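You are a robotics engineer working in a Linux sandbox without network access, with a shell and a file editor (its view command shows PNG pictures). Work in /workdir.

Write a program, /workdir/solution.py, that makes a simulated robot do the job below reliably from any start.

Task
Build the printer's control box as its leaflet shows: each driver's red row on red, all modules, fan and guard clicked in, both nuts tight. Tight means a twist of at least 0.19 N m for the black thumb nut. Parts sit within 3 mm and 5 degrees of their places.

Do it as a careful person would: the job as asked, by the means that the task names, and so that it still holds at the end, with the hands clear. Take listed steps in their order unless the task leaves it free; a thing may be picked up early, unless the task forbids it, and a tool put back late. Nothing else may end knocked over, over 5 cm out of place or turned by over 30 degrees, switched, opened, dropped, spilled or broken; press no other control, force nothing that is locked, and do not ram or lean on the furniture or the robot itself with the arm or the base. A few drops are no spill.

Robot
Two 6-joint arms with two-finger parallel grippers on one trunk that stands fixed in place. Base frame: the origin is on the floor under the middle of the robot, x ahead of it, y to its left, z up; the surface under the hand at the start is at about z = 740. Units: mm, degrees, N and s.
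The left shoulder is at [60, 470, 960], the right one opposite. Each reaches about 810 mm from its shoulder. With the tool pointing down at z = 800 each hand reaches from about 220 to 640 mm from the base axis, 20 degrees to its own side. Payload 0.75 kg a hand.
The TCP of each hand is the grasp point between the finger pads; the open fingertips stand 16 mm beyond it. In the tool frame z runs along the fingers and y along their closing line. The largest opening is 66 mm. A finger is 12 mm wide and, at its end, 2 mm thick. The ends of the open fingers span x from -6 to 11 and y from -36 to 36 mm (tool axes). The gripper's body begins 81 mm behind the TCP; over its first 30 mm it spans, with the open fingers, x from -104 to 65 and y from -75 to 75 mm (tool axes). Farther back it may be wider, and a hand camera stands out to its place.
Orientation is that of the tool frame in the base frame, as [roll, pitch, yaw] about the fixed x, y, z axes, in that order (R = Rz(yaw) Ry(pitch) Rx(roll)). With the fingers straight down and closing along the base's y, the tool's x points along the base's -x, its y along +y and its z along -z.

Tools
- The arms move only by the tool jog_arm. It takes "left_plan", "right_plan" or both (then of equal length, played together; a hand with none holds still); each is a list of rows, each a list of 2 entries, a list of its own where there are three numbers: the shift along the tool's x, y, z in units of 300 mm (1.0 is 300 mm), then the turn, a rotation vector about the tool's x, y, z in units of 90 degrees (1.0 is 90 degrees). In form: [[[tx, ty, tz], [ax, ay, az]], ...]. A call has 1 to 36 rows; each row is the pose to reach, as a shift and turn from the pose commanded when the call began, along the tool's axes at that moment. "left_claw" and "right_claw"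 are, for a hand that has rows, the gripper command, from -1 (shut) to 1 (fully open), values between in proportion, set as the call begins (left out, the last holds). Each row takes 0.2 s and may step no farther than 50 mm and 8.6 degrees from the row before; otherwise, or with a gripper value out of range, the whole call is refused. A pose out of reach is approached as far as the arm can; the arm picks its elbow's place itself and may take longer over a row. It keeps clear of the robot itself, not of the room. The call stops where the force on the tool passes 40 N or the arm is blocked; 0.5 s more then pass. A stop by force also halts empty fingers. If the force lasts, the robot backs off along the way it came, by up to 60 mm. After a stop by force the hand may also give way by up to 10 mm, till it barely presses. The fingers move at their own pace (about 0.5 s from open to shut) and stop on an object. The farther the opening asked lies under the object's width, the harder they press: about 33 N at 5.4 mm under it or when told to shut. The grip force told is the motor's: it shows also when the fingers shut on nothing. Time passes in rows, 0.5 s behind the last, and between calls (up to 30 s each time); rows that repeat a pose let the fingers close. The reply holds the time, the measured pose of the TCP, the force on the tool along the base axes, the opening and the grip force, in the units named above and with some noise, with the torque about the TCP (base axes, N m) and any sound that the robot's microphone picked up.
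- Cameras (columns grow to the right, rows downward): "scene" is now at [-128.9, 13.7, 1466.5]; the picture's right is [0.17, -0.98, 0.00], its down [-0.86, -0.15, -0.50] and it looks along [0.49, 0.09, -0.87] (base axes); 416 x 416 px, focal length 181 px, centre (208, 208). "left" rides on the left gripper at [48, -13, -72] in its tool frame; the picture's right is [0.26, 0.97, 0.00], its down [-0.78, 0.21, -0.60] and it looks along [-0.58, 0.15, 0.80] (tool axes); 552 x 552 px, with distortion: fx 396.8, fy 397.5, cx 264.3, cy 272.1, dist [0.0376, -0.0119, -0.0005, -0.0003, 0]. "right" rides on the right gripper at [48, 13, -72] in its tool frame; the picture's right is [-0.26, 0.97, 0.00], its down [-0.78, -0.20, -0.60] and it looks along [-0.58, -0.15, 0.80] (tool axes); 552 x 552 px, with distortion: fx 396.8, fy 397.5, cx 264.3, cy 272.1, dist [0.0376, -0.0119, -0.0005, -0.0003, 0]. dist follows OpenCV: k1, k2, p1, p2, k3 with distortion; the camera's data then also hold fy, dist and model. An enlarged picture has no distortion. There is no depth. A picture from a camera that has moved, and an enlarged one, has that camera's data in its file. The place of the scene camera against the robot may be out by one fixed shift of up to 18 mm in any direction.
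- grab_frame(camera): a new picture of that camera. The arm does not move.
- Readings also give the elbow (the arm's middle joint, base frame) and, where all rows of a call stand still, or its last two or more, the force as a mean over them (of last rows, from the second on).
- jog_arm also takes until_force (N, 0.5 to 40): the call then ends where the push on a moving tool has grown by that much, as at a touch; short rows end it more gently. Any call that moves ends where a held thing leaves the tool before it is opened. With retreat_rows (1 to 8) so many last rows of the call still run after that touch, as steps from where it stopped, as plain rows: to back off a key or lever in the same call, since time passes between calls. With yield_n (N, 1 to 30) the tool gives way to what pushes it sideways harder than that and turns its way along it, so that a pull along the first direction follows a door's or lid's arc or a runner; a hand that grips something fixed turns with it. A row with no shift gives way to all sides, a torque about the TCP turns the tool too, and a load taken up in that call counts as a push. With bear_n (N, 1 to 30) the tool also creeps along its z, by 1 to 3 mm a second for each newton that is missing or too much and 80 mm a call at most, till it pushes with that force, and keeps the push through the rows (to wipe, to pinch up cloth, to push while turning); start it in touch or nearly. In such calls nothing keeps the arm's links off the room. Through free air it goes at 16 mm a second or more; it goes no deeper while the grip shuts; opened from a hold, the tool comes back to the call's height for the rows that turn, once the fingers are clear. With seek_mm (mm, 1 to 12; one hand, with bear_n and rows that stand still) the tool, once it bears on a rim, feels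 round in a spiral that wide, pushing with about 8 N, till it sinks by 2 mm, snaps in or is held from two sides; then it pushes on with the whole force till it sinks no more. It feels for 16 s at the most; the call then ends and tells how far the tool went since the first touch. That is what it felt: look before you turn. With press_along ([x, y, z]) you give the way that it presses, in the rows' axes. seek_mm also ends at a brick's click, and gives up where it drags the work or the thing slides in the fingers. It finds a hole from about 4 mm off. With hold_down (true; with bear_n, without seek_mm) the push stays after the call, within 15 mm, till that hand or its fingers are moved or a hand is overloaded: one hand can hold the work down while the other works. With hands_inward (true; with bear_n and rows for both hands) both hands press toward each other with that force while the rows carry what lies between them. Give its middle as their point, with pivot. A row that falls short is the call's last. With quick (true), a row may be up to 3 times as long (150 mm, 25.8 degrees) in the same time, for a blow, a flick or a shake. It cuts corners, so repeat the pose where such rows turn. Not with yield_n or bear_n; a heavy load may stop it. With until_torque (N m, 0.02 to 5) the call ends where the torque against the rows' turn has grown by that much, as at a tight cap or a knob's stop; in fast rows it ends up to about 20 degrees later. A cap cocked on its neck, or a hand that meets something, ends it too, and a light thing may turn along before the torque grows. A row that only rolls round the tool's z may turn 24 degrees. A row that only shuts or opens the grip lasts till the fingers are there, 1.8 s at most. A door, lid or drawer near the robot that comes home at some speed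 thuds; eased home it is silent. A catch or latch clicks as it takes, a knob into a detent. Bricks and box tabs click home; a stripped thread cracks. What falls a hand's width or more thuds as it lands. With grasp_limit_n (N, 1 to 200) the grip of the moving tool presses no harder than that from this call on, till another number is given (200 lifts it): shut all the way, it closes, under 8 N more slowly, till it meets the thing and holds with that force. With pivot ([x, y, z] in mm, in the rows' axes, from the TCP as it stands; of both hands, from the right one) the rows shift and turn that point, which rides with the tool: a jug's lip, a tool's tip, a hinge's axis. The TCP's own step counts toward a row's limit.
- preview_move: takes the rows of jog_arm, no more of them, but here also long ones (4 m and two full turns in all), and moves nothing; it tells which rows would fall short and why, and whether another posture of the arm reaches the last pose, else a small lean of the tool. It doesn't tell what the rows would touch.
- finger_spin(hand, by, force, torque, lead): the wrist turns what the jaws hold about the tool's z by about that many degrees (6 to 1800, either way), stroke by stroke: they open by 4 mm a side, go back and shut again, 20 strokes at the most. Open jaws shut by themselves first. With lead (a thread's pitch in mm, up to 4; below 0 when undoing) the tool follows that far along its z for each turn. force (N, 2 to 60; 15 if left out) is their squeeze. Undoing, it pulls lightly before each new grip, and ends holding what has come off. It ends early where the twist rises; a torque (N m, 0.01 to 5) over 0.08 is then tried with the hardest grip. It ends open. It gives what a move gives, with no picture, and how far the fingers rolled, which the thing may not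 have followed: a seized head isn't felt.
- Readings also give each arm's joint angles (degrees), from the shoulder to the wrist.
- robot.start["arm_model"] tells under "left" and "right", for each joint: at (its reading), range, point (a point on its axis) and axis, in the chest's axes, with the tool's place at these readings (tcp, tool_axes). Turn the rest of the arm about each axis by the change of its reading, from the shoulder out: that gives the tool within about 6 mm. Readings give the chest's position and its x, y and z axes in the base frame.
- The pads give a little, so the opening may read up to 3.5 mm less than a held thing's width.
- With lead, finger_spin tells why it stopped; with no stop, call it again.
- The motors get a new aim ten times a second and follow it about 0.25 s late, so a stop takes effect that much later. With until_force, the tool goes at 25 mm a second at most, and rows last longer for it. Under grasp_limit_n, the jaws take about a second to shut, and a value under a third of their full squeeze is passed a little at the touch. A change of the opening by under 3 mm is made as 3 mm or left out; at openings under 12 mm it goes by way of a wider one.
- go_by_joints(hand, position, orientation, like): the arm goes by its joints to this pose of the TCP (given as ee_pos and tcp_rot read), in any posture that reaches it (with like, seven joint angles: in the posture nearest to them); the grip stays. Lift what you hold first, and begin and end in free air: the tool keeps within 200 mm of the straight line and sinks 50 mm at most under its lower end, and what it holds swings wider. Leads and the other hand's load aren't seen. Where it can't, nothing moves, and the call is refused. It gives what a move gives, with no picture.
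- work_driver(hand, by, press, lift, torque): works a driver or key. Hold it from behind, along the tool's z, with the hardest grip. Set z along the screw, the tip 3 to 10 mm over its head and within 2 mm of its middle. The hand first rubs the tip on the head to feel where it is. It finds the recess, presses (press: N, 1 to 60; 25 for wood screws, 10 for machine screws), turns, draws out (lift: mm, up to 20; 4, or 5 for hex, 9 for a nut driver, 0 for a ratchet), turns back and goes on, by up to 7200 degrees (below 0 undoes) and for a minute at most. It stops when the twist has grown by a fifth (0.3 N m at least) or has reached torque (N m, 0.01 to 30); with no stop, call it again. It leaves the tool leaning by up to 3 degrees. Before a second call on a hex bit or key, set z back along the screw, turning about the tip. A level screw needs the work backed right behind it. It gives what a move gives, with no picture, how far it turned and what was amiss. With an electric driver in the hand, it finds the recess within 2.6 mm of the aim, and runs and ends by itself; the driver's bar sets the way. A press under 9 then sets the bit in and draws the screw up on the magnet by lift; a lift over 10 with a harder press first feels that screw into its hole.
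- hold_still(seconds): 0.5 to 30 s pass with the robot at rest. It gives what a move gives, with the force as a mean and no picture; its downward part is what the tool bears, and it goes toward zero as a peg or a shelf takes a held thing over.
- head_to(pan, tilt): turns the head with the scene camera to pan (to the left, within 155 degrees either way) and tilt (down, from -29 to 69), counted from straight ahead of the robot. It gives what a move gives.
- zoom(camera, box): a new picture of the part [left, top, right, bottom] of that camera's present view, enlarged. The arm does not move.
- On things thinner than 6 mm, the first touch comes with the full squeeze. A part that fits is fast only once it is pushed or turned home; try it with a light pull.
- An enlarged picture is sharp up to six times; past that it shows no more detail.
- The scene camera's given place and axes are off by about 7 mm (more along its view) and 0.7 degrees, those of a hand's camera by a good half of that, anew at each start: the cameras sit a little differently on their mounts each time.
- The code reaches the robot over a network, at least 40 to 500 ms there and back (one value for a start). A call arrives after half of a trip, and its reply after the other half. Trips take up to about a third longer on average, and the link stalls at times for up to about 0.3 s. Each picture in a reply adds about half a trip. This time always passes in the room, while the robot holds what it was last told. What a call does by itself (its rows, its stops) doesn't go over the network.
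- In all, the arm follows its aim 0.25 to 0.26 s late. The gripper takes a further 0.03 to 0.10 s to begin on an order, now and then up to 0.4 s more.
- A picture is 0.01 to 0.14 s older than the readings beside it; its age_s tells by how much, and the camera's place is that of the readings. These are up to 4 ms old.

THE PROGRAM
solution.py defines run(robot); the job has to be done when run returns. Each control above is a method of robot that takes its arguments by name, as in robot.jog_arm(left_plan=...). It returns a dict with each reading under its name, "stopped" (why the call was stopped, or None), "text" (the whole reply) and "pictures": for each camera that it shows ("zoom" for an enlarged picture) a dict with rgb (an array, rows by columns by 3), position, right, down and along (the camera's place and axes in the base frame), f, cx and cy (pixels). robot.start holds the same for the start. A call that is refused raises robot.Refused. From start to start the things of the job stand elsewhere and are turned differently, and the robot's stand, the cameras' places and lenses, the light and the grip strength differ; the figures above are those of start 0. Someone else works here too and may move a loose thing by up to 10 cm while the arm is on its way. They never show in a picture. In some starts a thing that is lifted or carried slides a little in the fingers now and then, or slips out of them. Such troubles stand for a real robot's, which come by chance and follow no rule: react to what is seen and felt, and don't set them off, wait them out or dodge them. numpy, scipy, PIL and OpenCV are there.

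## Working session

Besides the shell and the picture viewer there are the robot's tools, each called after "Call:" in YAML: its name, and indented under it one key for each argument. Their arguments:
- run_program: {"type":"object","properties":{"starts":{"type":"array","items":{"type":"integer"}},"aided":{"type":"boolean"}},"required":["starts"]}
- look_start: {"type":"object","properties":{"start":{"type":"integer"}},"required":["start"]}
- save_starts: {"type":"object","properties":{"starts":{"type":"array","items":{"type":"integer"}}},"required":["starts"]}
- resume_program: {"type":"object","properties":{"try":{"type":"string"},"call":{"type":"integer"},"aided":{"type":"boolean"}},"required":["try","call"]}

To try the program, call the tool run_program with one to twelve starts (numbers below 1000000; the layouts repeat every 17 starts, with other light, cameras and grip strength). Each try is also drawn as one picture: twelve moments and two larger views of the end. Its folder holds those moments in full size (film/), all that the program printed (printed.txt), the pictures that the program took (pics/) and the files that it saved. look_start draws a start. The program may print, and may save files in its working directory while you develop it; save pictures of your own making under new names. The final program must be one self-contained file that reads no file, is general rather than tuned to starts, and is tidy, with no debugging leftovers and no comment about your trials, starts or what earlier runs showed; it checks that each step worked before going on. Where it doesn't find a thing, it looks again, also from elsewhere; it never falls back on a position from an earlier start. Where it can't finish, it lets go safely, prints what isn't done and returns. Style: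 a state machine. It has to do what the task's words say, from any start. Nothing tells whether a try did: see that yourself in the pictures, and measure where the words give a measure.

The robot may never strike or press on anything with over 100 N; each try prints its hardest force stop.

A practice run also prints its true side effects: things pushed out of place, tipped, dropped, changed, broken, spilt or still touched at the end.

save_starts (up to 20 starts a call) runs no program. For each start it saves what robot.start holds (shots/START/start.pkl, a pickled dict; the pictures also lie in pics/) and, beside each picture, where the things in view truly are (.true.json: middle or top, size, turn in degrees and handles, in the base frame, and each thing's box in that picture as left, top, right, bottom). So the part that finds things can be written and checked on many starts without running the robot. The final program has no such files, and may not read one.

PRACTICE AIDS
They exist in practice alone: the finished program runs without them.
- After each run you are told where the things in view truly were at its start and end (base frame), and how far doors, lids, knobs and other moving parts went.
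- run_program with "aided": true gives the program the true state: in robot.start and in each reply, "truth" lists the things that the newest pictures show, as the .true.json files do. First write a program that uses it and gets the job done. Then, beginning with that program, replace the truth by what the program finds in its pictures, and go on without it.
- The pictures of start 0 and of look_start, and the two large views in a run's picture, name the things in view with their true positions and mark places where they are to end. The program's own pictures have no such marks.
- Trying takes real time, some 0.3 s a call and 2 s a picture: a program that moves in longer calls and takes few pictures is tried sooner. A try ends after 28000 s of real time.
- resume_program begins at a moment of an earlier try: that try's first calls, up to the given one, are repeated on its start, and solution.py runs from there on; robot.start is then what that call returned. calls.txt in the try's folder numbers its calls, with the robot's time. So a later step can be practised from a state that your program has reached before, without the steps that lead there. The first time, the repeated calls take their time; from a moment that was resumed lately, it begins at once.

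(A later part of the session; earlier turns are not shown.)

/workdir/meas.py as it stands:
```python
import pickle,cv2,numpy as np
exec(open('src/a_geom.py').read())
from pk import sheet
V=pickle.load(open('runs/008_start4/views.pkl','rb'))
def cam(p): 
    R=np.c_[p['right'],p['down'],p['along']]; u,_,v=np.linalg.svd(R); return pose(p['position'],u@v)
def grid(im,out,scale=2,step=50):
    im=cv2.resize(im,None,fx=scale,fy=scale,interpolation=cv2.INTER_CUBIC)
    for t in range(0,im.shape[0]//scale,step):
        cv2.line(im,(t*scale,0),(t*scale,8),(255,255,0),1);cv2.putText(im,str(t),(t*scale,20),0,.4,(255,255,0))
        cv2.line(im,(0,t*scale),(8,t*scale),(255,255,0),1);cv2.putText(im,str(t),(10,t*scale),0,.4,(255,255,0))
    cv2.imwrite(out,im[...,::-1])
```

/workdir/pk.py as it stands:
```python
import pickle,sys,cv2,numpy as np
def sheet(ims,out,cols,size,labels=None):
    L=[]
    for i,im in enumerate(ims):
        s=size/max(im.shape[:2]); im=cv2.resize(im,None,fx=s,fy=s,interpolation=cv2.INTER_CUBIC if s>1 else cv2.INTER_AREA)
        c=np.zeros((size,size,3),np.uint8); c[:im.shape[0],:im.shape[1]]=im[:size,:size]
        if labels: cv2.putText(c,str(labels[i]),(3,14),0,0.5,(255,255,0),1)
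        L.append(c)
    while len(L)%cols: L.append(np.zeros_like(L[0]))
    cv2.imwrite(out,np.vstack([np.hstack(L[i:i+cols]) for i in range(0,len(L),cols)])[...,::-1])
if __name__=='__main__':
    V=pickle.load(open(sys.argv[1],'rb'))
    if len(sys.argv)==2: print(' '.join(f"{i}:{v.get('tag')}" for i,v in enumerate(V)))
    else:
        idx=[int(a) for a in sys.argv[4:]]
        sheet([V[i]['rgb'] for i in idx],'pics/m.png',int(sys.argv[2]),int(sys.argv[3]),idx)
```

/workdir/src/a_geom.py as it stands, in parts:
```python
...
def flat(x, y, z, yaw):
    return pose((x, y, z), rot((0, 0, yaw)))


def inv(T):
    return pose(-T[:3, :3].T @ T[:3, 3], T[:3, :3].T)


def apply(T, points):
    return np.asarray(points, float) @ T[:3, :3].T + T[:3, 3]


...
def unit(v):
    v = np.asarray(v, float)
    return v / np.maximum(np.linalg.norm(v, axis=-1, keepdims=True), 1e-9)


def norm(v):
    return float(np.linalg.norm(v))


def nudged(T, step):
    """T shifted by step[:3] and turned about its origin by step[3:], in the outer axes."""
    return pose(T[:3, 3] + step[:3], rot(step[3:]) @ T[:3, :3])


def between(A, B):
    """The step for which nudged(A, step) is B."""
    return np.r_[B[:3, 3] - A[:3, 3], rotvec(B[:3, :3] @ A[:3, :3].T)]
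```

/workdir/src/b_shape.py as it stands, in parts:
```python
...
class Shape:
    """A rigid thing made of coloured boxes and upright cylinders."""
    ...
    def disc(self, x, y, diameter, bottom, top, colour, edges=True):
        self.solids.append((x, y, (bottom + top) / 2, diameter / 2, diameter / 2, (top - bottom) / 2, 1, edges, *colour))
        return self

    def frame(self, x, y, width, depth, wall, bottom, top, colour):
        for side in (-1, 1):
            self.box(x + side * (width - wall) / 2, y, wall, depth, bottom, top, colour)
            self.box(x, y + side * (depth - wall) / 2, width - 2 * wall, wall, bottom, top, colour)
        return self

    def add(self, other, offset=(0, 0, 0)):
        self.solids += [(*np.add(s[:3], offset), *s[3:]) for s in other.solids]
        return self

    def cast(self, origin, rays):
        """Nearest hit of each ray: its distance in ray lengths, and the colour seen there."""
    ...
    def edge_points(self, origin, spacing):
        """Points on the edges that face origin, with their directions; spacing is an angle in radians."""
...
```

View /workdir/pics/m.png

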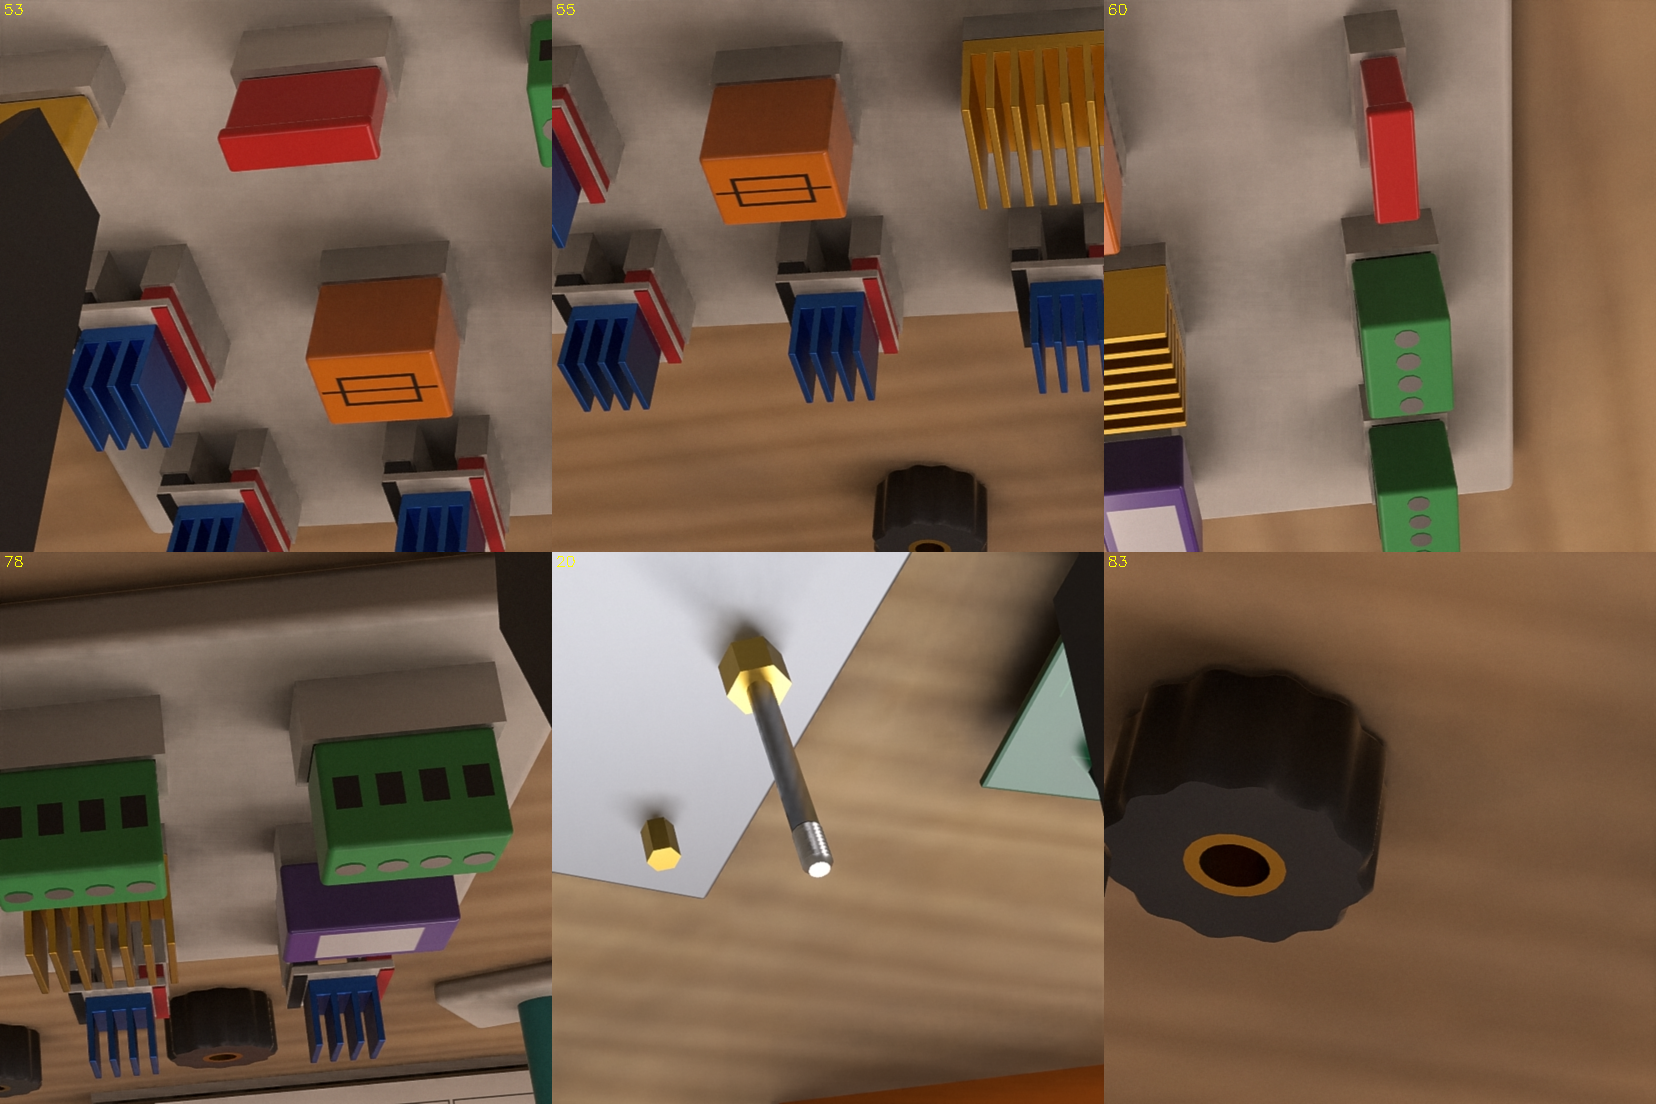

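```bash
cd /workdir; cat > src/d_vision.py <<'E'


# ---------------------------------------------------------------- fitting models to pictures

TONES = np.array([[0.33, 0.33, 0.33], [0.7, -0.7, 0.0], [-0.35, -0.35, 0.7]], 'f4').T


class Picture:
    """A picture without distortion, from a camera at the pose `at`."""

    def __init__(self, data, at):
        self.f, self.centre, self.at = data['f'], np.array([data['cx'], data['cy']]) - 0.5, at
        self.rgb = data['rgb']
        self.size = self.rgb.shape[0]
        self.tones = self.rgb.astype('f4') @ TONES
        self.clear = np.ones(self.rgb.shape[:2], np.uint8)

    def project(self, T, points):
        X = apply(inv(self.at) @ T, points)
        return X[:, :2] / np.maximum(X[:, 2:], 1.0) * self.f + self.centre

    def rays(self, pixels):
        return np.c_[(pixels - self.centre) / self.f, np.ones(len(pixels))] @ self.at[:3, :3].T

    def shows(self, pixels, margin=3):
        inside = ((pixels > margin) & (pixels < self.size - 1 - margin)).all(1)
        cell = np.clip(pixels, 0, self.size - 1).astype(int)
        return inside & (self.clear[cell[:, 1], cell[:, 0]] > 0)

    def trace(self, things, pixels):
        """Depth, colour and index of the thing (a shape with its pose) that each pixel should show."""
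        rays = self.rays(pixels)
        depth, colour = np.full(len(rays), np.inf), np.tile(np.array(WOOD, float), (len(rays), 1))
        index = np.full(len(rays), -1)
        for k, (shape, T) in enumerate(things):
            d, c = shape.cast(apply(inv(T), self.at[:3, 3]), rays @ T[:3, :3])
            nearer = d < depth
            depth[nearer], colour[nearer], index[nearer] = d[nearer], c[nearer], k
        return depth, colour, index

    def motion(self, T, points):
        """How the points' pixels move with a step of T (see nudged): an N x 2 x 6 array."""
        arm = points @ T[:3, :3].T
        X = (arm + T[:3, 3] - self.at[:3, 3]) @ self.at[:3, :3]
        lens = np.zeros((len(X), 2, 3))
        lens[:, 0, 0] = lens[:, 1, 1] = 1
        lens[:, :, 2] = -X[:, :2] / X[:, 2:]
        lens = lens @ self.at[:3, :3].T * (self.f / X[:, 2])[:, None, None]
        return np.concatenate([lens, np.cross(arm[:, None], lens) * np.pi / 180], axis=2)

    def outline(self, shape, T):
        """The box (left, top, right, bottom) that holds the shape's image."""
        S = np.array(shape.solids)
        low, high = (S[:, :3] - S[:, 3:6]).min(0), (S[:, :3] + S[:, 3:6]).max(0)
        corners = np.where(np.indices((2, 2, 2)).reshape(3, -1).T, high, low)
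        pixels = self.project(T, corners)
        return np.r_[pixels.min(0), pixels.max(0)]


def relief(tones, clear, width):
    """Local contrast, levelled so that no bright spot outweighs the rest."""
    weight = clear.astype('f4')[..., None]
    tones = tones * weight

    def mean(sigma):
        return cv2.GaussianBlur(tones, (0, 0), sigma) / (cv2.GaussianBlur(weight, (0, 0), sigma)[..., None] + 1e-3)

    detail = (mean(0.8) - mean(width)) * weight
    return detail / np.sqrt((detail ** 2).sum(2, keepdims=True) + 12.0 ** 2)


def shrunk(pic, factor):
    size = pic.size // factor
    crop = slice(0, size * factor)
    tones = cv2.resize(pic.tones[crop, crop], (size, size), interpolation=cv2.INTER_AREA)
    clear = cv2.resize(pic.clear[crop, crop] * 255, (size, size), interpolation=cv2.INTER_AREA) > 250
    return tones, clear


def sketch(pic, things, factor, width, beyond=0):
    """The relief that the first thing should give in the shrunk picture, with its corner and 3-D points."""
    shape, T = things[0]
    size = pic.size // factor
    box = (pic.outline(shape, T) / factor + (-6, -6, 7, 7)).astype(int)
    left, top, right, bottom = np.clip(box, -beyond, size + beyond)
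    if right - left < 14 or bottom - top < 14:
        return None
    rows, columns = np.mgrid[top:bottom, left:right]
    pixels = (np.c_[columns.ravel(), rows.ravel()] + 0.5) * factor - 0.5
    depth, colour, index = pic.trace(things, pixels)
    own = (index == 0).reshape(rows.shape)
    if own.sum() < 30:
        return None
    points = apply(inv(T), pic.at[:3, 3] + pic.rays(pixels) * np.where(index == 0, depth, 0)[:, None])
    near = cv2.dilate(own.astype(np.uint8), np.ones((9, 9), np.uint8))
    tones = colour.astype('f4').reshape(*rows.shape, 3) @ TONES
    return relief(tones, np.ones_like(own), width) * near[..., None], np.array([left, top]), points.reshape(*rows.shape, 3), own


def solve_points(pic, T, points, pixels, prior, noise):
    """The pose near the prior (pose, spreads) that lays the points on the pixels."""
    for scale in (6, 3, 1.5, 1, 1):
        miss = pixels - pic.project(T, points)
        weight = 1 / (1 + (miss ** 2).sum(1) / (scale * noise) ** 2) / noise ** 2
        J = pic.motion(T, points)
        stiffness = np.diag(1 / np.asarray(prior[1], float) ** 2)
        T = nudged(T, np.linalg.solve(np.einsum('nki,n,nkj->ij', J, weight, J) + stiffness,
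                                      np.einsum('nki,n,nk->i', J, weight, miss) + stiffness @ between(T, prior[0])))
    return T


def slide_match(pic, things, spread, reach, turns=(0,), sizes=(1,)):
    """Slide the first thing's sketch over the picture, by up to reach pixels.  Gives its pose and the likeness."""
    shape, T = things[0]
    box = pic.outline(shape, T)
    factor = int(np.clip(round(max(box[2:] - box[:2]) / 100), 1, 4))
    steps = int(min(reach, pic.size) / factor) + 1
    drawn = sketch(pic, things, factor, 4.0, min(steps, 40))
    if drawn is None:
        return T, 0.0
    pattern, corner, points, own = drawn
    seen = relief(*shrunk(pic, factor), 4.0)
    pad = steps + 41
    seen = cv2.copyMakeBorder(seen, pad, pad, pad, pad, cv2.BORDER_CONSTANT)
    height, width = own.shape
    left, top = corner + pad - steps
    window = seen[top:top + height + 2 * steps, left:left + width + 2 * steps]
    best = (-1.0, None)
    for turn in turns:
        for size in sizes:
            warp = cv2.getRotationMatrix2D((width / 2, height / 2), turn, size)
            warped = cv2.warpAffine(pattern, warp, (width, height))
            _, score, _, where = cv2.minMaxLoc(cv2.matchTemplate(window, warped, cv2.TM_CCORR))
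            score /= np.sqrt((warped ** 2).sum() * (pattern ** 2).sum()) + 1e-6
            if score > best[0]:
                warp[:, 2] += corner + where - steps
                best = (score, warp)
    rows, columns = np.nonzero(own)
    some = np.linspace(0, len(rows) - 1, 40).astype(int)
    pixels = (np.c_[columns[some], rows[some], np.ones(40)] @ best[1].T + 0.5) * factor - 0.5
    chosen = points[rows[some], columns[some]]
    start = nudged(T, np.r_[np.diff(pic.rays(np.array([pic.project(T, chosen).mean(0), pixels.mean(0)])), axis=0)[0]
                            * (inv(pic.at) @ T)[2, 3], 0, 0, 0])
    return solve_points(pic, start, chosen, pixels, (T, spread), 4.0 * factor), best[0]


def patch_match(pic, things, prior, factor, steps=5):
    """Refine the first thing's pose by sliding small patches of its sketch."""
    T = things[0][1]
    drawn = sketch(pic, things, factor, 3.0)
    if drawn is None:
        return T
    pattern, corner, points, own = drawn
    seen = cv2.copyMakeBorder(relief(*shrunk(pic, factor), 3.0), steps, steps, steps, steps, cv2.BORDER_CONSTANT)
    half = 10
    marks, pixels = [], []
    strength = cv2.cornerMinEigenVal(np.abs(pattern).sum(2) + pattern[..., 0] + pattern[..., 1], 9) * own
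    for _ in range(60):
        _, peak, _, (column, row) = cv2.minMaxLoc(strength)
        if peak < 1e-3:
            break
        cv2.circle(strength, (column, row), 8, 0, -1)
        top, left = max(row - half, 0), max(column - half, 0)
        patch = pattern[top:row + half + 1, left:column + half + 1]
        y, x = top + corner[1], left + corner[0]
        window = seen[y:y + patch.shape[0] + 2 * steps, x:x + patch.shape[1] + 2 * steps]
        _, score, _, where = cv2.minMaxLoc(cv2.matchTemplate(window, patch, cv2.TM_CCORR_NORMED))
        if score > 0.45:
            marks.append(points[row, column])
            pixels.append((corner + (column, row) + where - steps + 0.5) * factor - 0.5)
    if len(marks) < 4:
        return T
    return solve_points(pic, T, np.array(marks), np.array(pixels), prior, 0.8 * factor)


def visible_edges(pic, things, spacing):
    """The first thing's visible edge points, their normals in the picture, and the change of tone across them."""
    shape, T = things[0]
    points, ways = shape.edge_points(apply(inv(T), pic.at[:3, 3]), spacing / pic.f)
    pixels = pic.project(T, points)
    keep = np.nonzero(pic.shows(pixels))[0]
    depth = pic.trace(things, pixels[keep])[0]
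    keep = keep[depth > apply(inv(pic.at) @ T, points[keep])[:, 2] - 0.15]
    across = unit(pic.project(T, points[keep] + 0.1 * ways[keep]) - pixels[keep])[:, ::-1] * (1, -1)
    colour = pic.trace(things, np.vstack([pixels[keep] + 1.2 * across, pixels[keep] - 1.2 * across]))[1]
    change = (colour[:len(keep)] - colour[len(keep):]) @ TONES
    marked = np.linalg.norm(change, axis=1) > 12
    return points[keep[marked]], across[marked], unit(change[marked]), keep[marked]


def edge_profiles(pic, pixels, across, change, reach):
    """Along each normal, the peaks of the expected change of tone: their offsets and strengths (0 to 1)."""
    offsets = np.arange(-reach - 1.0, reach + 1.01, 0.5)
    line = pixels[:, None] + offsets[:, None] * across[:, None]
    tones = 0
    for side in (-1.5, 0, 1.5):
        where = (line + side * across[:, None, ::-1] * (1, -1)).astype('f4')
        tones = tones + cv2.remap(pic.tones, where, None, cv2.INTER_CUBIC, borderMode=cv2.BORDER_REPLICATE) / 3
    slope = (tones[:, 3:] - tones[:, :-3]) / 1.5
    rise = np.einsum('nkc,nc->nk', slope, change)
    size = np.linalg.norm(slope, axis=2) + 1e-6
    value = np.maximum(rise, 0) * np.sqrt(np.clip(rise / size, 0, 1))
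    before, here, after = value[:, :-2], value[:, 1:-1], value[:, 2:]
    peak = (here > before) & (here >= after)
    where = offsets[1:-4] + 0.75 + 0.25 * (after - before) / np.maximum(2 * here - before - after, 1e-6) * peak
    return where, peak * here ** 2 / (here ** 2 + 5.0 ** 2)


def nearest_peaks(where, strength, expected, width):
    pick = np.argmax(strength * np.exp(-0.5 * ((where - expected[:, None]) / width) ** 2), axis=1)
    rows = np.arange(len(pick))
    miss = where[rows, pick] - expected
    return miss, strength[rows, pick] / (1 + (miss / width) ** 2) ** 2


def edge_fit(pics, things, prior, reaches=(6, 3)):
    """Fit the first thing's edges.  Gives its pose, the share of edges found and the pose's stiffness."""
    shape, T = things[0]
    base = np.diag(1 / np.asarray(prior[1], float) ** 2)
    stiffness, share = base, 0.0
    for reach in reaches:
        rows = []
        for pic in pics:
            box = np.clip(pic.outline(shape, T), 0, pic.size)
            spacing = np.clip(max(box[2:] - box[:2]) / 50, 3, 8)
            points, across, change, _ = visible_edges(pic, [(shape, T)] + list(things[1:]), spacing)
            if len(points):
                rows.append((np.einsum('nk,nki->ni', across, pic.motion(T, points)),
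                             *edge_profiles(pic, pic.project(T, points), across, change, reach)))
        if sum(len(row[0]) for row in rows) < 12:
            return T, 0.0, base
        J, where, strength = (np.vstack(part) for part in zip(*rows))
        step, trust = np.zeros(6), min(1.0, 150 / len(J))
        for width in np.geomspace(0.6 * reach, 0.8, 6):
            miss, weight = nearest_peaks(where, strength, J @ step, width)
            stiffness = J.T @ (J * weight[:, None]) * trust + base
            step += np.linalg.solve(stiffness, J.T @ (weight * miss) * trust + base @ (between(T, prior[0]) - step))
        miss, weight = nearest_peaks(where, strength, J @ step, 1.5)
        T, share = nudged(T, step), weight.mean()
    return T, share, stiffness
E
cat > pmodels.py <<'E'
WOOD=(160,125,88)
RED=(200,40,42);BLACK=(45,45,48);GREEN=(65,160,75);YELLOW=(220,170,25);ORANGE=(225,115,35);PURPLE=(105,62,160)
PCB=(65,125,90);BRASS=(215,175,70);STEEL=(175,178,188);GREY=(165,160,152);BLUE=(35,75,165);WHITE=(220,216,208);GOLD=(205,145,35);TEAL=(45,125,120);HOLE=(30,25,20);HOOD=(220,115,50)
PAR=dict(
 b_t=1.6,b_hx=80,b_hole=7.6,b_ring=12.5,b_dp=29,b_dy=42,b_do=6.35,b_dw=4.2,b_dl=21.5,b_dh=8,b_dwall=1.2,
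 b_rx=-42,b_rw=23.5,b_rd=10.5,b_rh=7,b_wall=1.6,b_sw=21,b_sh=4,b_ox=42,b_ow=19.5,b_od=15.3,b_oh=7,b_my=0,
 b_fy=-42,b_t1=-62,b_t2=-30,b_tw=23.6,b_td=12.8,b_th=7,b_cx=2,b_cd=16,b_ch=22,b_ct=12,b_f1=30,b_f2=61,b_fw=20.4,b_fd=7.6,b_fh=7,
 h_w=162,h_d=126,h_t=6,h_px=40,h_py=46,h_dh=15,h_rh=13,h_sh=11,h_oh=13,h_th=13,h_fh=13,h_dw=5,h_dl=21.5,h_e=0,
 d_rw=2.6,d_rl=20.5,d_rh=2.5,d_pw=16.5,d_pl=21.5,d_pt=1.6,d_sx=6.8,d_sw=2.6,d_sl=20.5,d_hw=11,d_hl=14,d_hb=2,d_top=17,d_ft=1.0,
 r_w=25,r_d=16,r_top=13,r_lw=16,r_ld=11,
 s_w=22,s_d=22,s_b=3,s_top=16,s_ft=1.2,
 o_w=19,o_d=15.5,o_top=17,
 t_w=21,t_d=13,t_top=17,t_p=5,t_s=3.6,t_hz=5.5,t_hw=3,t_hh=5,t_sy=0,
 f_w=18.5,f_d=4.6,f_b=14,f_cw=19,f_cd=5.2,f_top=16,
 p_t=3,p_sx=80,p_sy=52,p_sd=7.5,p_sh=13,p_nd=13,p_rd=5.5,p_top=70,p_tip=3.8,
 k_h=56,k_cw=46,k_wall=2.5,k_top=64,k_hd=7.4,k_big=33,k_vp=13,k_vw=3,k_v0=14,k_v1=44,
 n_hub=16,n_ring=37.5,n_hz=20.0,
 g_w=45,g_top=9.5,g_in=37,g_r1=36,g_r2=24,g_r3=12,g_bar=1.8,
 v_d=14,v_h=40,v_hole=7,v_w=88,v_dd=26,v_t=6,v_p=26,
 u_d=25.5,u_h=14,u_ring=9.6,u_hole=6.6)
def models(q):
    class Q: pass
    p=Q(); p.__dict__.update(q); M={}
    b=Shape().box(0,0,180,124,-p.b_t,0,PCB)
    for s in(-1,1): b.disc(s*p.b_hx,0,p.b_ring,0,.02,(215,200,130)).disc(s*p.b_hx,0,p.b_hole,0,.04,HOLE)
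    for k in range(-2,3):
        b.frame(k*p.b_dp-p.b_do,p.b_dy,p.b_dw,p.b_dl,p.b_dwall,0,p.b_dh,RED).frame(k*p.b_dp+p.b_do,p.b_dy,p.b_dw,p.b_dl,p.b_dwall,0,p.b_dh,BLACK)
    b.frame(p.b_rx,p.b_my,p.b_rw,p.b_rd,p.b_wall,0,p.b_rh,PURPLE).frame(0,p.b_my,p.b_sw,p.b_sw,p.b_wall,0,p.b_sh,BLACK).frame(p.b_ox,p.b_my,p.b_ow,p.b_od,p.b_wall,0,p.b_oh,ORANGE)
    for x in(p.b_t1,p.b_t2): b.frame(x,p.b_fy,p.b_tw,p.b_td,p.b_wall,0,p.b_th,GREEN)
    for x,c in((p.b_f1,RED),(p.b_f2,YELLOW)): b.frame(x,p.b_fy,p.b_fw,p.b_fd,p.b_wall,0,p.b_fh,c)
    b.disc(p.b_cx,p.b_fy,p.b_cd,0,p.b_ch,BLACK).disc(p.b_cx,p.b_fy,p.b_ct,p.b_ch,p.b_ch+.02,WHITE)
    M['board']=b
    d=Shape(); z=p.d_rh+p.d_pt
    for s,c in((-1,RED),(1,BLACK)): d.box(s*p.b_do,0,p.d_rw,p.d_rl,0,p.d_rh,c).box(s*p.d_sx,0,p.d_sw,p.d_sl,z,z+.2,c)
    d.box(0,0,p.d_pw,p.d_pl,p.d_rh,z,WHITE).box(0,0,p.d_hw,p.d_hl,z,z+p.d_hb,BLUE)
    for k in(-3,-1,1,3): d.box(k/6*(p.d_hw-p.d_ft),0,p.d_ft,p.d_hl,z+p.d_hb,p.d_top,BLUE)
    r=Shape().box(0,0,p.r_w,p.r_d,0,p.r_top,PURPLE).box(0,0,p.r_lw,p.r_ld,p.r_top,p.r_top+.02,WHITE)
    s=Shape().box(0,0,p.s_w,p.s_d,0,p.s_b,GOLD)
    for k in range(6): s.box((k/5-.5)*(p.s_w-p.s_ft),0,p.s_ft,p.s_d,p.s_b,p.s_top,GOLD)
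    o=Shape().box(0,0,p.o_w,p.o_d,0,p.o_top,ORANGE)
    t=Shape().box(0,0,p.t_w,p.t_d,0,p.t_top,GREEN)
    for k in(-1.5,-.5,.5,1.5): t.disc(k*p.t_p,p.t_sy,p.t_s,p.t_top,p.t_top+.02,STEEL).box(k*p.t_p,-p.t_d/2,p.t_hw,.04,p.t_hz,p.t_hz+p.t_hh,HOLE)
    f=[Shape().box(0,0,p.f_w,p.f_d,0,p.f_b,c).box(0,0,p.f_cw,p.f_cd,p.f_b,p.f_top,c) for c in(RED,YELLOW)]
    h=Shape().box(0,0,p.h_w,p.h_d,0,p.h_t,GREY)
    for i,(m,z,w,dd) in enumerate([(d,p.h_dh,0,0)]*4+[(r,p.h_rh,p.b_rw,p.b_rd),(s,p.h_sh,p.b_sw,p.b_sw),(o,p.h_oh,p.b_ow,p.b_od),(d,p.h_dh,0,0),(t,p.h_th,p.b_tw,p.b_td),(t,p.h_th,p.b_tw,p.b_td),(f[0],p.h_fh,p.b_fw,p.b_fd),(f[1],p.h_fh,p.b_fw,p.b_fd)]):
        x,y=(i%4-1.5)*p.h_px,(1-i//4)*p.h_py
        if w: h.box(x,y,w+p.h_e,dd+p.h_e,p.h_t,z,GREY)
        else:
            for sg in(-1,1): h.box(x+sg*p.b_do,y,p.h_dw,p.h_dl,p.h_t,z,GREY)
        h.add(m,(x,y,z))
    M['holder']=h
    a=Shape().box(0,0,204,148,0,p.p_t,STEEL)
    for s in(-1,1):
        for u in(-1,1): a.disc(s*p.p_sx,u*p.p_sy,p.p_sd,p.p_t,p.p_sh,BRASS)
        a.disc(s*p.b_hx,0,p.p_nd,p.p_t,p.p_sh,BRASS).disc(s*p.b_hx,0,p.p_rd,p.p_sh,p.p_top-1,(120,118,115)).disc(s*p.b_hx,0,p.p_tip,p.p_top-1,p.p_top,WHITE)
    M['plate']=a
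    k=Shape().box(0,0,200,144,0,p.k_h,HOOD).frame(0,0,p.k_cw,p.k_cw,p.k_wall,p.k_h,p.k_top,HOOD).disc(0,0,p.k_big,p.k_h,p.k_h+.02,HOLE)
    for s in(-1,1): k.disc(s*p.b_hx,0,p.k_hd,p.k_h,p.k_h+.02,HOLE)
    for i in range(-5,6): k.box(i*p.k_vp,-72,p.k_vw,.04,p.k_v0,p.k_v1,(60,35,15))
    M['hood']=k
    M['fan']=Shape().box(0,0,40,40,0,20,(50,50,54)).disc(0,0,p.n_ring,20,20.02,(20,20,20)).disc(0,0,p.n_hub,20,p.n_hz+.04,WHITE)
    g=Shape().box(0,0,p.g_w,p.g_w,0,p.g_top,WHITE).box(0,0,p.g_in,p.g_in,p.g_top,p.g_top+.01,(90,75,60))
    for i,dm in enumerate((p.g_r1,p.g_r2,p.g_r3)): g.disc(0,0,dm,p.g_top,p.g_top+.02+.02*i,WHITE).disc(0,0,dm-2*p.g_bar,p.g_top,p.g_top+.03+.02*i,(90,75,60))
    g.box(0,0,p.g_in,p.g_bar,p.g_top,p.g_top+.09,WHITE).box(0,0,p.g_bar,p.g_in,p.g_top,p.g_top+.09,WHITE)
    M['guard']=g
    v=Shape().disc(0,0,p.v_d,0,p.v_h,TEAL).disc(0,0,p.v_hole,p.v_h,p.v_h+.02,(15,40,38))
    M['strip']=Shape().box(0,0,p.v_w,p.v_dd,0,p.v_t,GREY).add(v,(-p.v_p,0,p.v_t)).add(v,(p.v_p,0,p.v_t))
    M['nut']=Shape().disc(0,0,p.u_d,0,p.u_h,BLACK).disc(0,0,p.u_ring,p.u_h,p.u_h+.02,(150,105,40)).disc(0,0,p.u_hole,p.u_h,p.u_h+.04,HOLE)
    return M
E
cat > m2.py <<'E'
exec(open('meas.py').read())
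for f in('src/b_shape.py','pmodels.py','src/d_vision.py'): exec(open(f).read())
import time
np.set_printoptions(precision=2,suppress=True,linewidth=160)
def mkpic(p):
    pic=Picture(p,cam(p))
    # crude finger mask: big dark blobs touching the border
    dark=(p['rgb'].max(2)<62).astype(np.uint8); dark=cv2.morphologyEx(dark,cv2.MORPH_OPEN,np.ones((15,15),np.uint8))
    n,L,st,_=cv2.connectedComponentsWithStats(dark)
    for i in range(1,n):
        x,y,w,h,a=st[i]
        if a>2500 and (x==0 or x+w==552): pic.clear[cv2.dilate((L==i).astype(np.uint8),np.ones((13,13),np.uint8))>0]=0
    return pic
def overlay(pic,things,scale=1,spacing=3):
    im=cv2.resize(pic.rgb,None,fx=scale,fy=scale,interpolation=cv2.INTER_CUBIC)
    P=visible_edges(pic,things,spacing)[0]
    for u in (pic.project(things[0][1],P)+.5)*scale-.5: 
        im[int(round(u[1])),int(round(u[0]))]=(0,255,255)
    return im
T0=dict(board=flat(421,303,755.6,-89),holder=flat(463,-184,740,-100),plate=flat(455,71,740,-95),hood=flat(665,334,740,-72),fan=flat(639,115,740,-114),guard=flat(597,30,740,-88),strip=flat(604,-65,740,-73),nut=flat(595,-160,740,0))
G=dict(board=[range(i,i+3) for i in range(0,18,3)],plate=[range(i,i+4) for i in(18,22,26)],hood=[range(30,33),range(33,36)],fan=[(36,37),(39,40),(42,43)],guard=[(36,38),(39,41),(42,44)],holder=[range(i,i+6) for i in range(45,81,6)],strip=[(81,82),(84,85)],nut=[(81,83),(84,86)])
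if __name__=='__main__':
  M=models(PAR); R={}; ims=[]
  for n in G:
    for g in G[n]:
        pics=[mkpic(V[i]) for i in g]; t=time.time(); sp=(30,30,30,4,4,4)
        T,s=slide_match(pics[0],[(M[n],T0[n])],sp,60,(-6,-3,0,3,6),(.94,1,1.06)); t1=time.time()
        T=patch_match(pics[0],[(M[n],T)],(T0[n],sp),2); t2=time.time()
        T1=T
        T,sh,_=edge_fit(pics[:1],[(M[n],T)],(T0[n],sp)); t3=time.time()
        T,sh,_=edge_fit(pics,[(M[n],T)],(T0[n],sp),(8,4))
        print(n,g[0],'%.2f %.2f'%(s,sh),between(T0[n],T),between(T1,T),'%.2f %.2f %.2f'%(t1-t,t2-t1,t3-t2))
        R[n,g[0]]=T
  pickle.dump(R,open('fit0.pkl','wb'))
E
python3 m2.py
```

```text
board 0 0.58 0.50 [  2.92 -12.12   2.42  -3.71  -1.46   1.9 ] [ 0.45 -0.05 -0.24  0.22  1.53 -0.19] 0.06 0.06 0.02
board 3 0.43 0.50 [-5.79 -6.38  7.59 -4.17 -0.75  1.94] [-0.98 -0.46  1.01 -0.19  0.64 -0.49] 0.04 0.06 0.01
board 6 0.60 0.48 [11.54 -6.23 11.35 -2.94 -1.9   1.99] [-0.01  0.38  0.68  0.55  0.88 -0.22] 0.06 0.05 0.02
board 9 0.70 0.50 [ -6.5  -18.23   0.76  -4.23  -1.1    1.56] [ 0.3  -0.71  1.09 -0.17 -0.05  0.  ] 0.06 0.06 0.02
board 12 0.55 0.47 [ 6.07  2.53 13.21 -2.71 -1.82  2.81] [-0.01  0.01 -0.01  0.11  0.6  -0.21] 0.05 0.07 0.01
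board 15 0.53 0.47 [-13.   -12.65  -0.71  -4.38  -0.36   1.79] [ 0.29 -0.2  -0.46  0.17 -0.14  0.03] 0.06 0.08 0.02
plate 18 0.70 0.54 [-11.32 -18.07   7.23  -4.33   0.93   1.08] [-1.66 -0.35  3.37 -1.06  0.9  -1.02] 0.07 0.05 0.01
plate 22 0.41 0.45 [  8.86 -17.97  18.99  -4.24  -1.01   1.3 ] [ 0.25 -1.84 -1.76 -0.79  0.14 -0.31] 0.06 0.04 0.01
plate 26 0.55 0.42 [-1.24 -9.52 17.07 -4.39  0.06  1.62] [-1.31 -0.08  1.29  0.1   1.5  -0.2 ] 0.04 0.04 0.01
hood 30 0.54 0.46 [  1.58 -13.9    3.6   -3.73  -1.72   0.89] [ 0.16 -1.25  1.9  -0.82 -0.99 -0.49] 0.05 0.04 0.01
hood 33 0.56 0.37 [ 4.65  1.04 12.67 -3.4  -2.62  1.93] [ 0.77  0.47  0.02  0.84 -0.25  0.47] 0.06 0.07 0.01
fan 36 0.66 0.71 [-2.7  -3.97  6.99 -4.53 -0.57  1.51] [ 0.5  -0.08  0.51 -0.88 -0.53 -0.02] 0.15 0.02 0.01
fan 39 0.58 0.70 [ 7.27  3.25 13.45 -3.35 -1.73  3.16] [-1.97  1.56  1.36  0.38  0.13  0.17] 0.16 0.03 0.01
fan 42 0.66 0.76 [-7.69 -6.31  0.38 -4.59 -0.02  0.9 ] [-1.01 -0.42  1.33 -0.5  -0.07  0.15] 0.14 0.02 0.01
guard 36 0.57 0.42 [ 0.02 -5.88 12.3  -3.96 -1.09  1.66] [-1.35  0.72  1.02  0.02  0.43  0.05] 0.12 0.03 0.02
guard 39 0.64 0.48 [10.63  0.68 17.63 -2.55 -1.87  3.28] [-0.52  1.57  0.33  0.89 -0.7   0.49] 0.11 0.02 0.01
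guard 42 0.57 0.40 [-5.79 -7.45  6.09 -3.6  -0.25  1.55] [-2.31  0.18  1.7  -0.67  0.94  1.36] 0.12 0.02 0.01
holder 45 0.66 0.38 [-1.05  2.49  5.44  1.21  1.72 -4.17] [-0.7   0.26 -0.45  0.82  2.09  0.05] 0.05 0.05 0.02
holder 51 0.58 0.30 [-5.43 -6.16  2.03  2.44  1.02 -5.9 ] [-0.27  0.15 -0.02 -0.09  0.46 -0.  ] 0.04 0.06 0.02
holder 57 0.68 0.35 [ 8.45  2.29  9.27  2.94  0.82 -6.33] [ 0.47  0.78 -0.69  0.31 -0.3  -0.  ] 0.05 0.08 0.04
holder 63 0.58 0.28 [ 2.88 -7.33  6.2   2.47  1.01 -6.74] [ 0.08 -0.11  0.1  -0.17 -0.08 -0.11] 0.05 0.08 0.02
holder 69 0.58 0.33 [-9.99 -0.66  0.73  1.64  1.44 -5.4 ] [-0.22 -0.42 -0.92  0.07  0.71 -0.12] 0.05 0.07 0.02
holder 75 0.57 0.31 [ -8.02 -16.89  -2.22   3.05   0.73  -5.92] [-0.41  0.14  0.   -0.27 -0.04 -0.36] 0.04 0.05 0.02
strip 81 0.66 0.38 [ 6.84 -7.68  5.39  3.58  1.98 -5.86] [ 4.53  1.92 -2.03  0.26 -0.65 -0.99] 0.05 0.03 0.01
strip 84 0.72 0.45 [  7.59 -19.76  16.5    2.     2.75  -8.27] [-3.45 -4.87  1.73 -0.8   0.52 -1.01] 0.04 0.02 0.01
nut 81 0.48 0.71 [ -1.35 -13.57  -1.76   3.37   1.27  -0.01] [ 1.97 -0.54 -1.7   1.49  0.36  2.79] 0.08 0.01 0.00
nut 84 0.54 0.64 [  8.13 -12.06   6.42   3.52   1.23  -0.01] [ 3.36  1.52 -2.33 -0.21 -1.26  3.3 ] 0.09 0.01 0.01
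```

```bash
cd /workdir; cat > m3.py <<'E'
__name__='x'
exec(open('m2.py').read())
import json,sys,os
if os.path.exists('par.json'): PAR.update(json.load(open('par.json')))
PRE=dict(board='b',holder='hdrsotf',plate='p',hood='k',fan='n',guard='g',strip='v',nut='u')
def bundle(n,groups,keys,q,T,reaches,prior,mod=None):
    mod=mod or (lambda q: models(q)[n])
    q0=dict(q)
    for reach in reaches:
        M=mod(q); Ms=[mod({**q,k:q[k]+1e-5}) for k in keys]
        rows=[];K=len(keys);NP=K+6*len(groups)
        for gi,pics in enumerate(groups):
            for pic in pics:
                o=apply(inv(T[gi]),pic.at[:3,3])
                P,ac,ch,idx=visible_edges(pic,[(M,T[gi])],4)
                if len(P)==0: continue
                J=np.zeros((len(P),NP)); mo=np.einsum('nk,nki->ni',ac,pic.motion(T[gi],P)); J[:,K+6*gi:K+6*gi+6]=mo
                P0=M.edge_points(o,4/pic.f)[0]
                for j,m in enumerate(Ms):
                    P1=m.edge_points(o,4/pic.f)[0]
                    if P1.shape==P0.shape: J[:,j]=(mo[:,:3]*(((P1-P0)[idx]/1e-5)@T[gi][:3,:3].T)).sum(1)
                w,s=edge_profiles(pic,pic.project(T[gi],P),ac,ch,reach); rows.append((J,w,s))
        J,w,s=(np.vstack(p) for p in zip(*rows)); st=np.zeros(NP)
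        base=np.diag(np.r_[np.full(K,1/1.0**2),np.tile([1/900]*3+[1/9]*3,len(groups))]); tgt=np.r_[[q0[k]-q[k] for k in keys],np.concatenate([between(T[i],prior) for i in range(len(groups))])]
        for width in np.geomspace(.7*reach,.8,10):
            miss,wt=nearest_peaks(w,s,J@st,width); H=J.T@(J*wt[:,None])*.2+base
            st+=np.linalg.solve(H,J.T@(wt*miss)*.2+base@(tgt-st))
        for j,k in enumerate(keys): q[k]+=st[j]
        for gi in range(len(groups)): T[gi]=nudged(T[gi],st[K+6*gi:K+6*gi+6])
        sd=np.sqrt(np.diag(np.linalg.inv(H)))
    print(n,'share %.2f'%nearest_peaks(w,s,J@st,1.5)[1].mean(),' '.join(f'{k}={q[k]:.2f}'+('?' if sd[j]>.15 else '') for j,k in enumerate(keys)))
    return q,T
if len(sys.argv)>1:
  R=pickle.load(open('fit0.pkl','rb'))
  for n in sys.argv[1:]:
    groups=[[mkpic(V[i]) for i in g] for g in G[n]]; T=[R[n,g[0]] for g in G[n]]
    keys=[k for k in PAR if k[0] in PRE[n] and k not in('h_px','v_p','u_h','v_h','k_h0','p_t0')]
    if n in('plate','hood'): pass
    q,T=bundle(n,groups,keys,dict(PAR),T,(12,10,8,6,4,3),T0[n]); PAR.update(q)
    for g,t in zip(G[n],T): R[n,g[0]]=t
  json.dump(PAR,open('par.json','w')); pickle.dump(R,open('fit0.pkl','wb'))
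E
cat > m4.py <<'E'
__name__='x'
exec(open('m2.py').read())
import json,sys
PAR.update(json.load(open('par.json')));M=models(PAR);R=pickle.load(open('fit0.pkl','rb'))
ims=[]
for a in sys.argv[3:]:
    n,i=a.split(':');i=int(i); g=[g for g in G[n] if i in g][0]
    ims.append(overlay(mkpic(V[i]),[(M[n],R[n,g[0]])],int(sys.argv[2])/552,2))
sheet(ims,'pics/m.png',int(sys.argv[1]),int(sys.argv[2]),sys.argv[3:])
E
time python3 m3.py board holder plate hood fan guard strip nut; python3 m4.py 3 552 board:4 board:14 holder:53 holder:78 holder:61 plate:20 hood:31 guard:38 strip:82
```

```text
board share 0.65 b_t=1.62 b_hx=79.36 b_hole=6.62? b_ring=12.06 b_dp=29.07 b_dy=42.18 b_do=6.42 b_dw=4.52 b_dl=22.64 b_dh=7.76 b_dwall=1.47 b_rx=-42.12 b_rw=23.34 b_rd=11.32 b_rh=6.85 b_wall=2.31 b_sw=21.33 b_sh=4.86 b_ox=42.10 b_ow=19.37 b_od=15.38 b_oh=6.91 b_my=0.07 b_fy=-42.01 b_t1=-62.16 b_t2=-30.08 b_tw=22.98 b_td=13.33 b_th=7.86 b_cx=0.99 b_cd=15.95 b_ch=22.15 b_ct=12.10 b_f1=30.08 b_f2=61.12 b_fw=19.97 b_fd=6.76 b_fh=8.85
holder share 0.59 h_w=166.59 h_d=131.21 h_t=7.08? h_py=46.00 h_dh=15.69? h_rh=14.40? h_sh=12.05? h_oh=14.63? h_th=14.89? h_fh=16.03? h_dw=5.38 h_dl=23.42 h_e=0.62 d_rw=4.31 d_rl=22.34 d_rh=2.46 d_pw=17.49 d_pl=22.39 d_pt=1.62 d_sx=7.46 d_sw=2.58 d_sl=22.09 d_hw=11.96 d_hl=14.79 d_hb=2.71 d_top=15.82 d_ft=1.17 r_w=24.46 r_d=15.47 r_top=10.71 r_lw=15.36 r_ld=11.69 s_w=21.97 s_d=21.79 s_b=-0.02 s_top=14.00 s_ft=1.18 o_w=18.62 o_d=15.06 o_top=14.22 t_w=20.75 t_d=12.87 t_top=14.42 t_p=5.00 t_s=3.58 t_hz=5.10 t_hw=3.05 t_hh=4.08 t_sy=0.17 f_w=18.70 f_d=4.63 f_b=11.11 f_cw=19.29 f_cd=5.91 f_top=12.45
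plate share 0.48 p_t=2.99? p_sx=80.33 p_sy=53.40 p_sd=7.25 p_sh=13.80? p_nd=11.77 p_rd=4.64 p_top=66.69? p_tip=3.86?
hood share 0.70 k_h=54.77? k_cw=45.42 k_wall=2.29 k_top=62.49? k_hd=7.11? k_big=31.73 k_vp=14.00 k_vw=2.73 k_v0=15.75? k_v1=39.78?
fan share 0.81 n_hub=16.00? n_ring=37.50 n_hz=20.00?
guard share 0.67 g_w=45.60? g_top=9.77 g_in=37.43? g_r1=34.95? g_r2=23.70? g_r3=12.44? g_bar=2.22
strip share 0.63 v_d=13.35 v_hole=6.66 v_w=92.70? v_dd=33.15? v_t=5.92
nut share 0.79 u_d=25.41? u_ring=9.87? u_hole=6.76?
real	1m8.797s
user	1m50.640s
sys	0m2.307s
```

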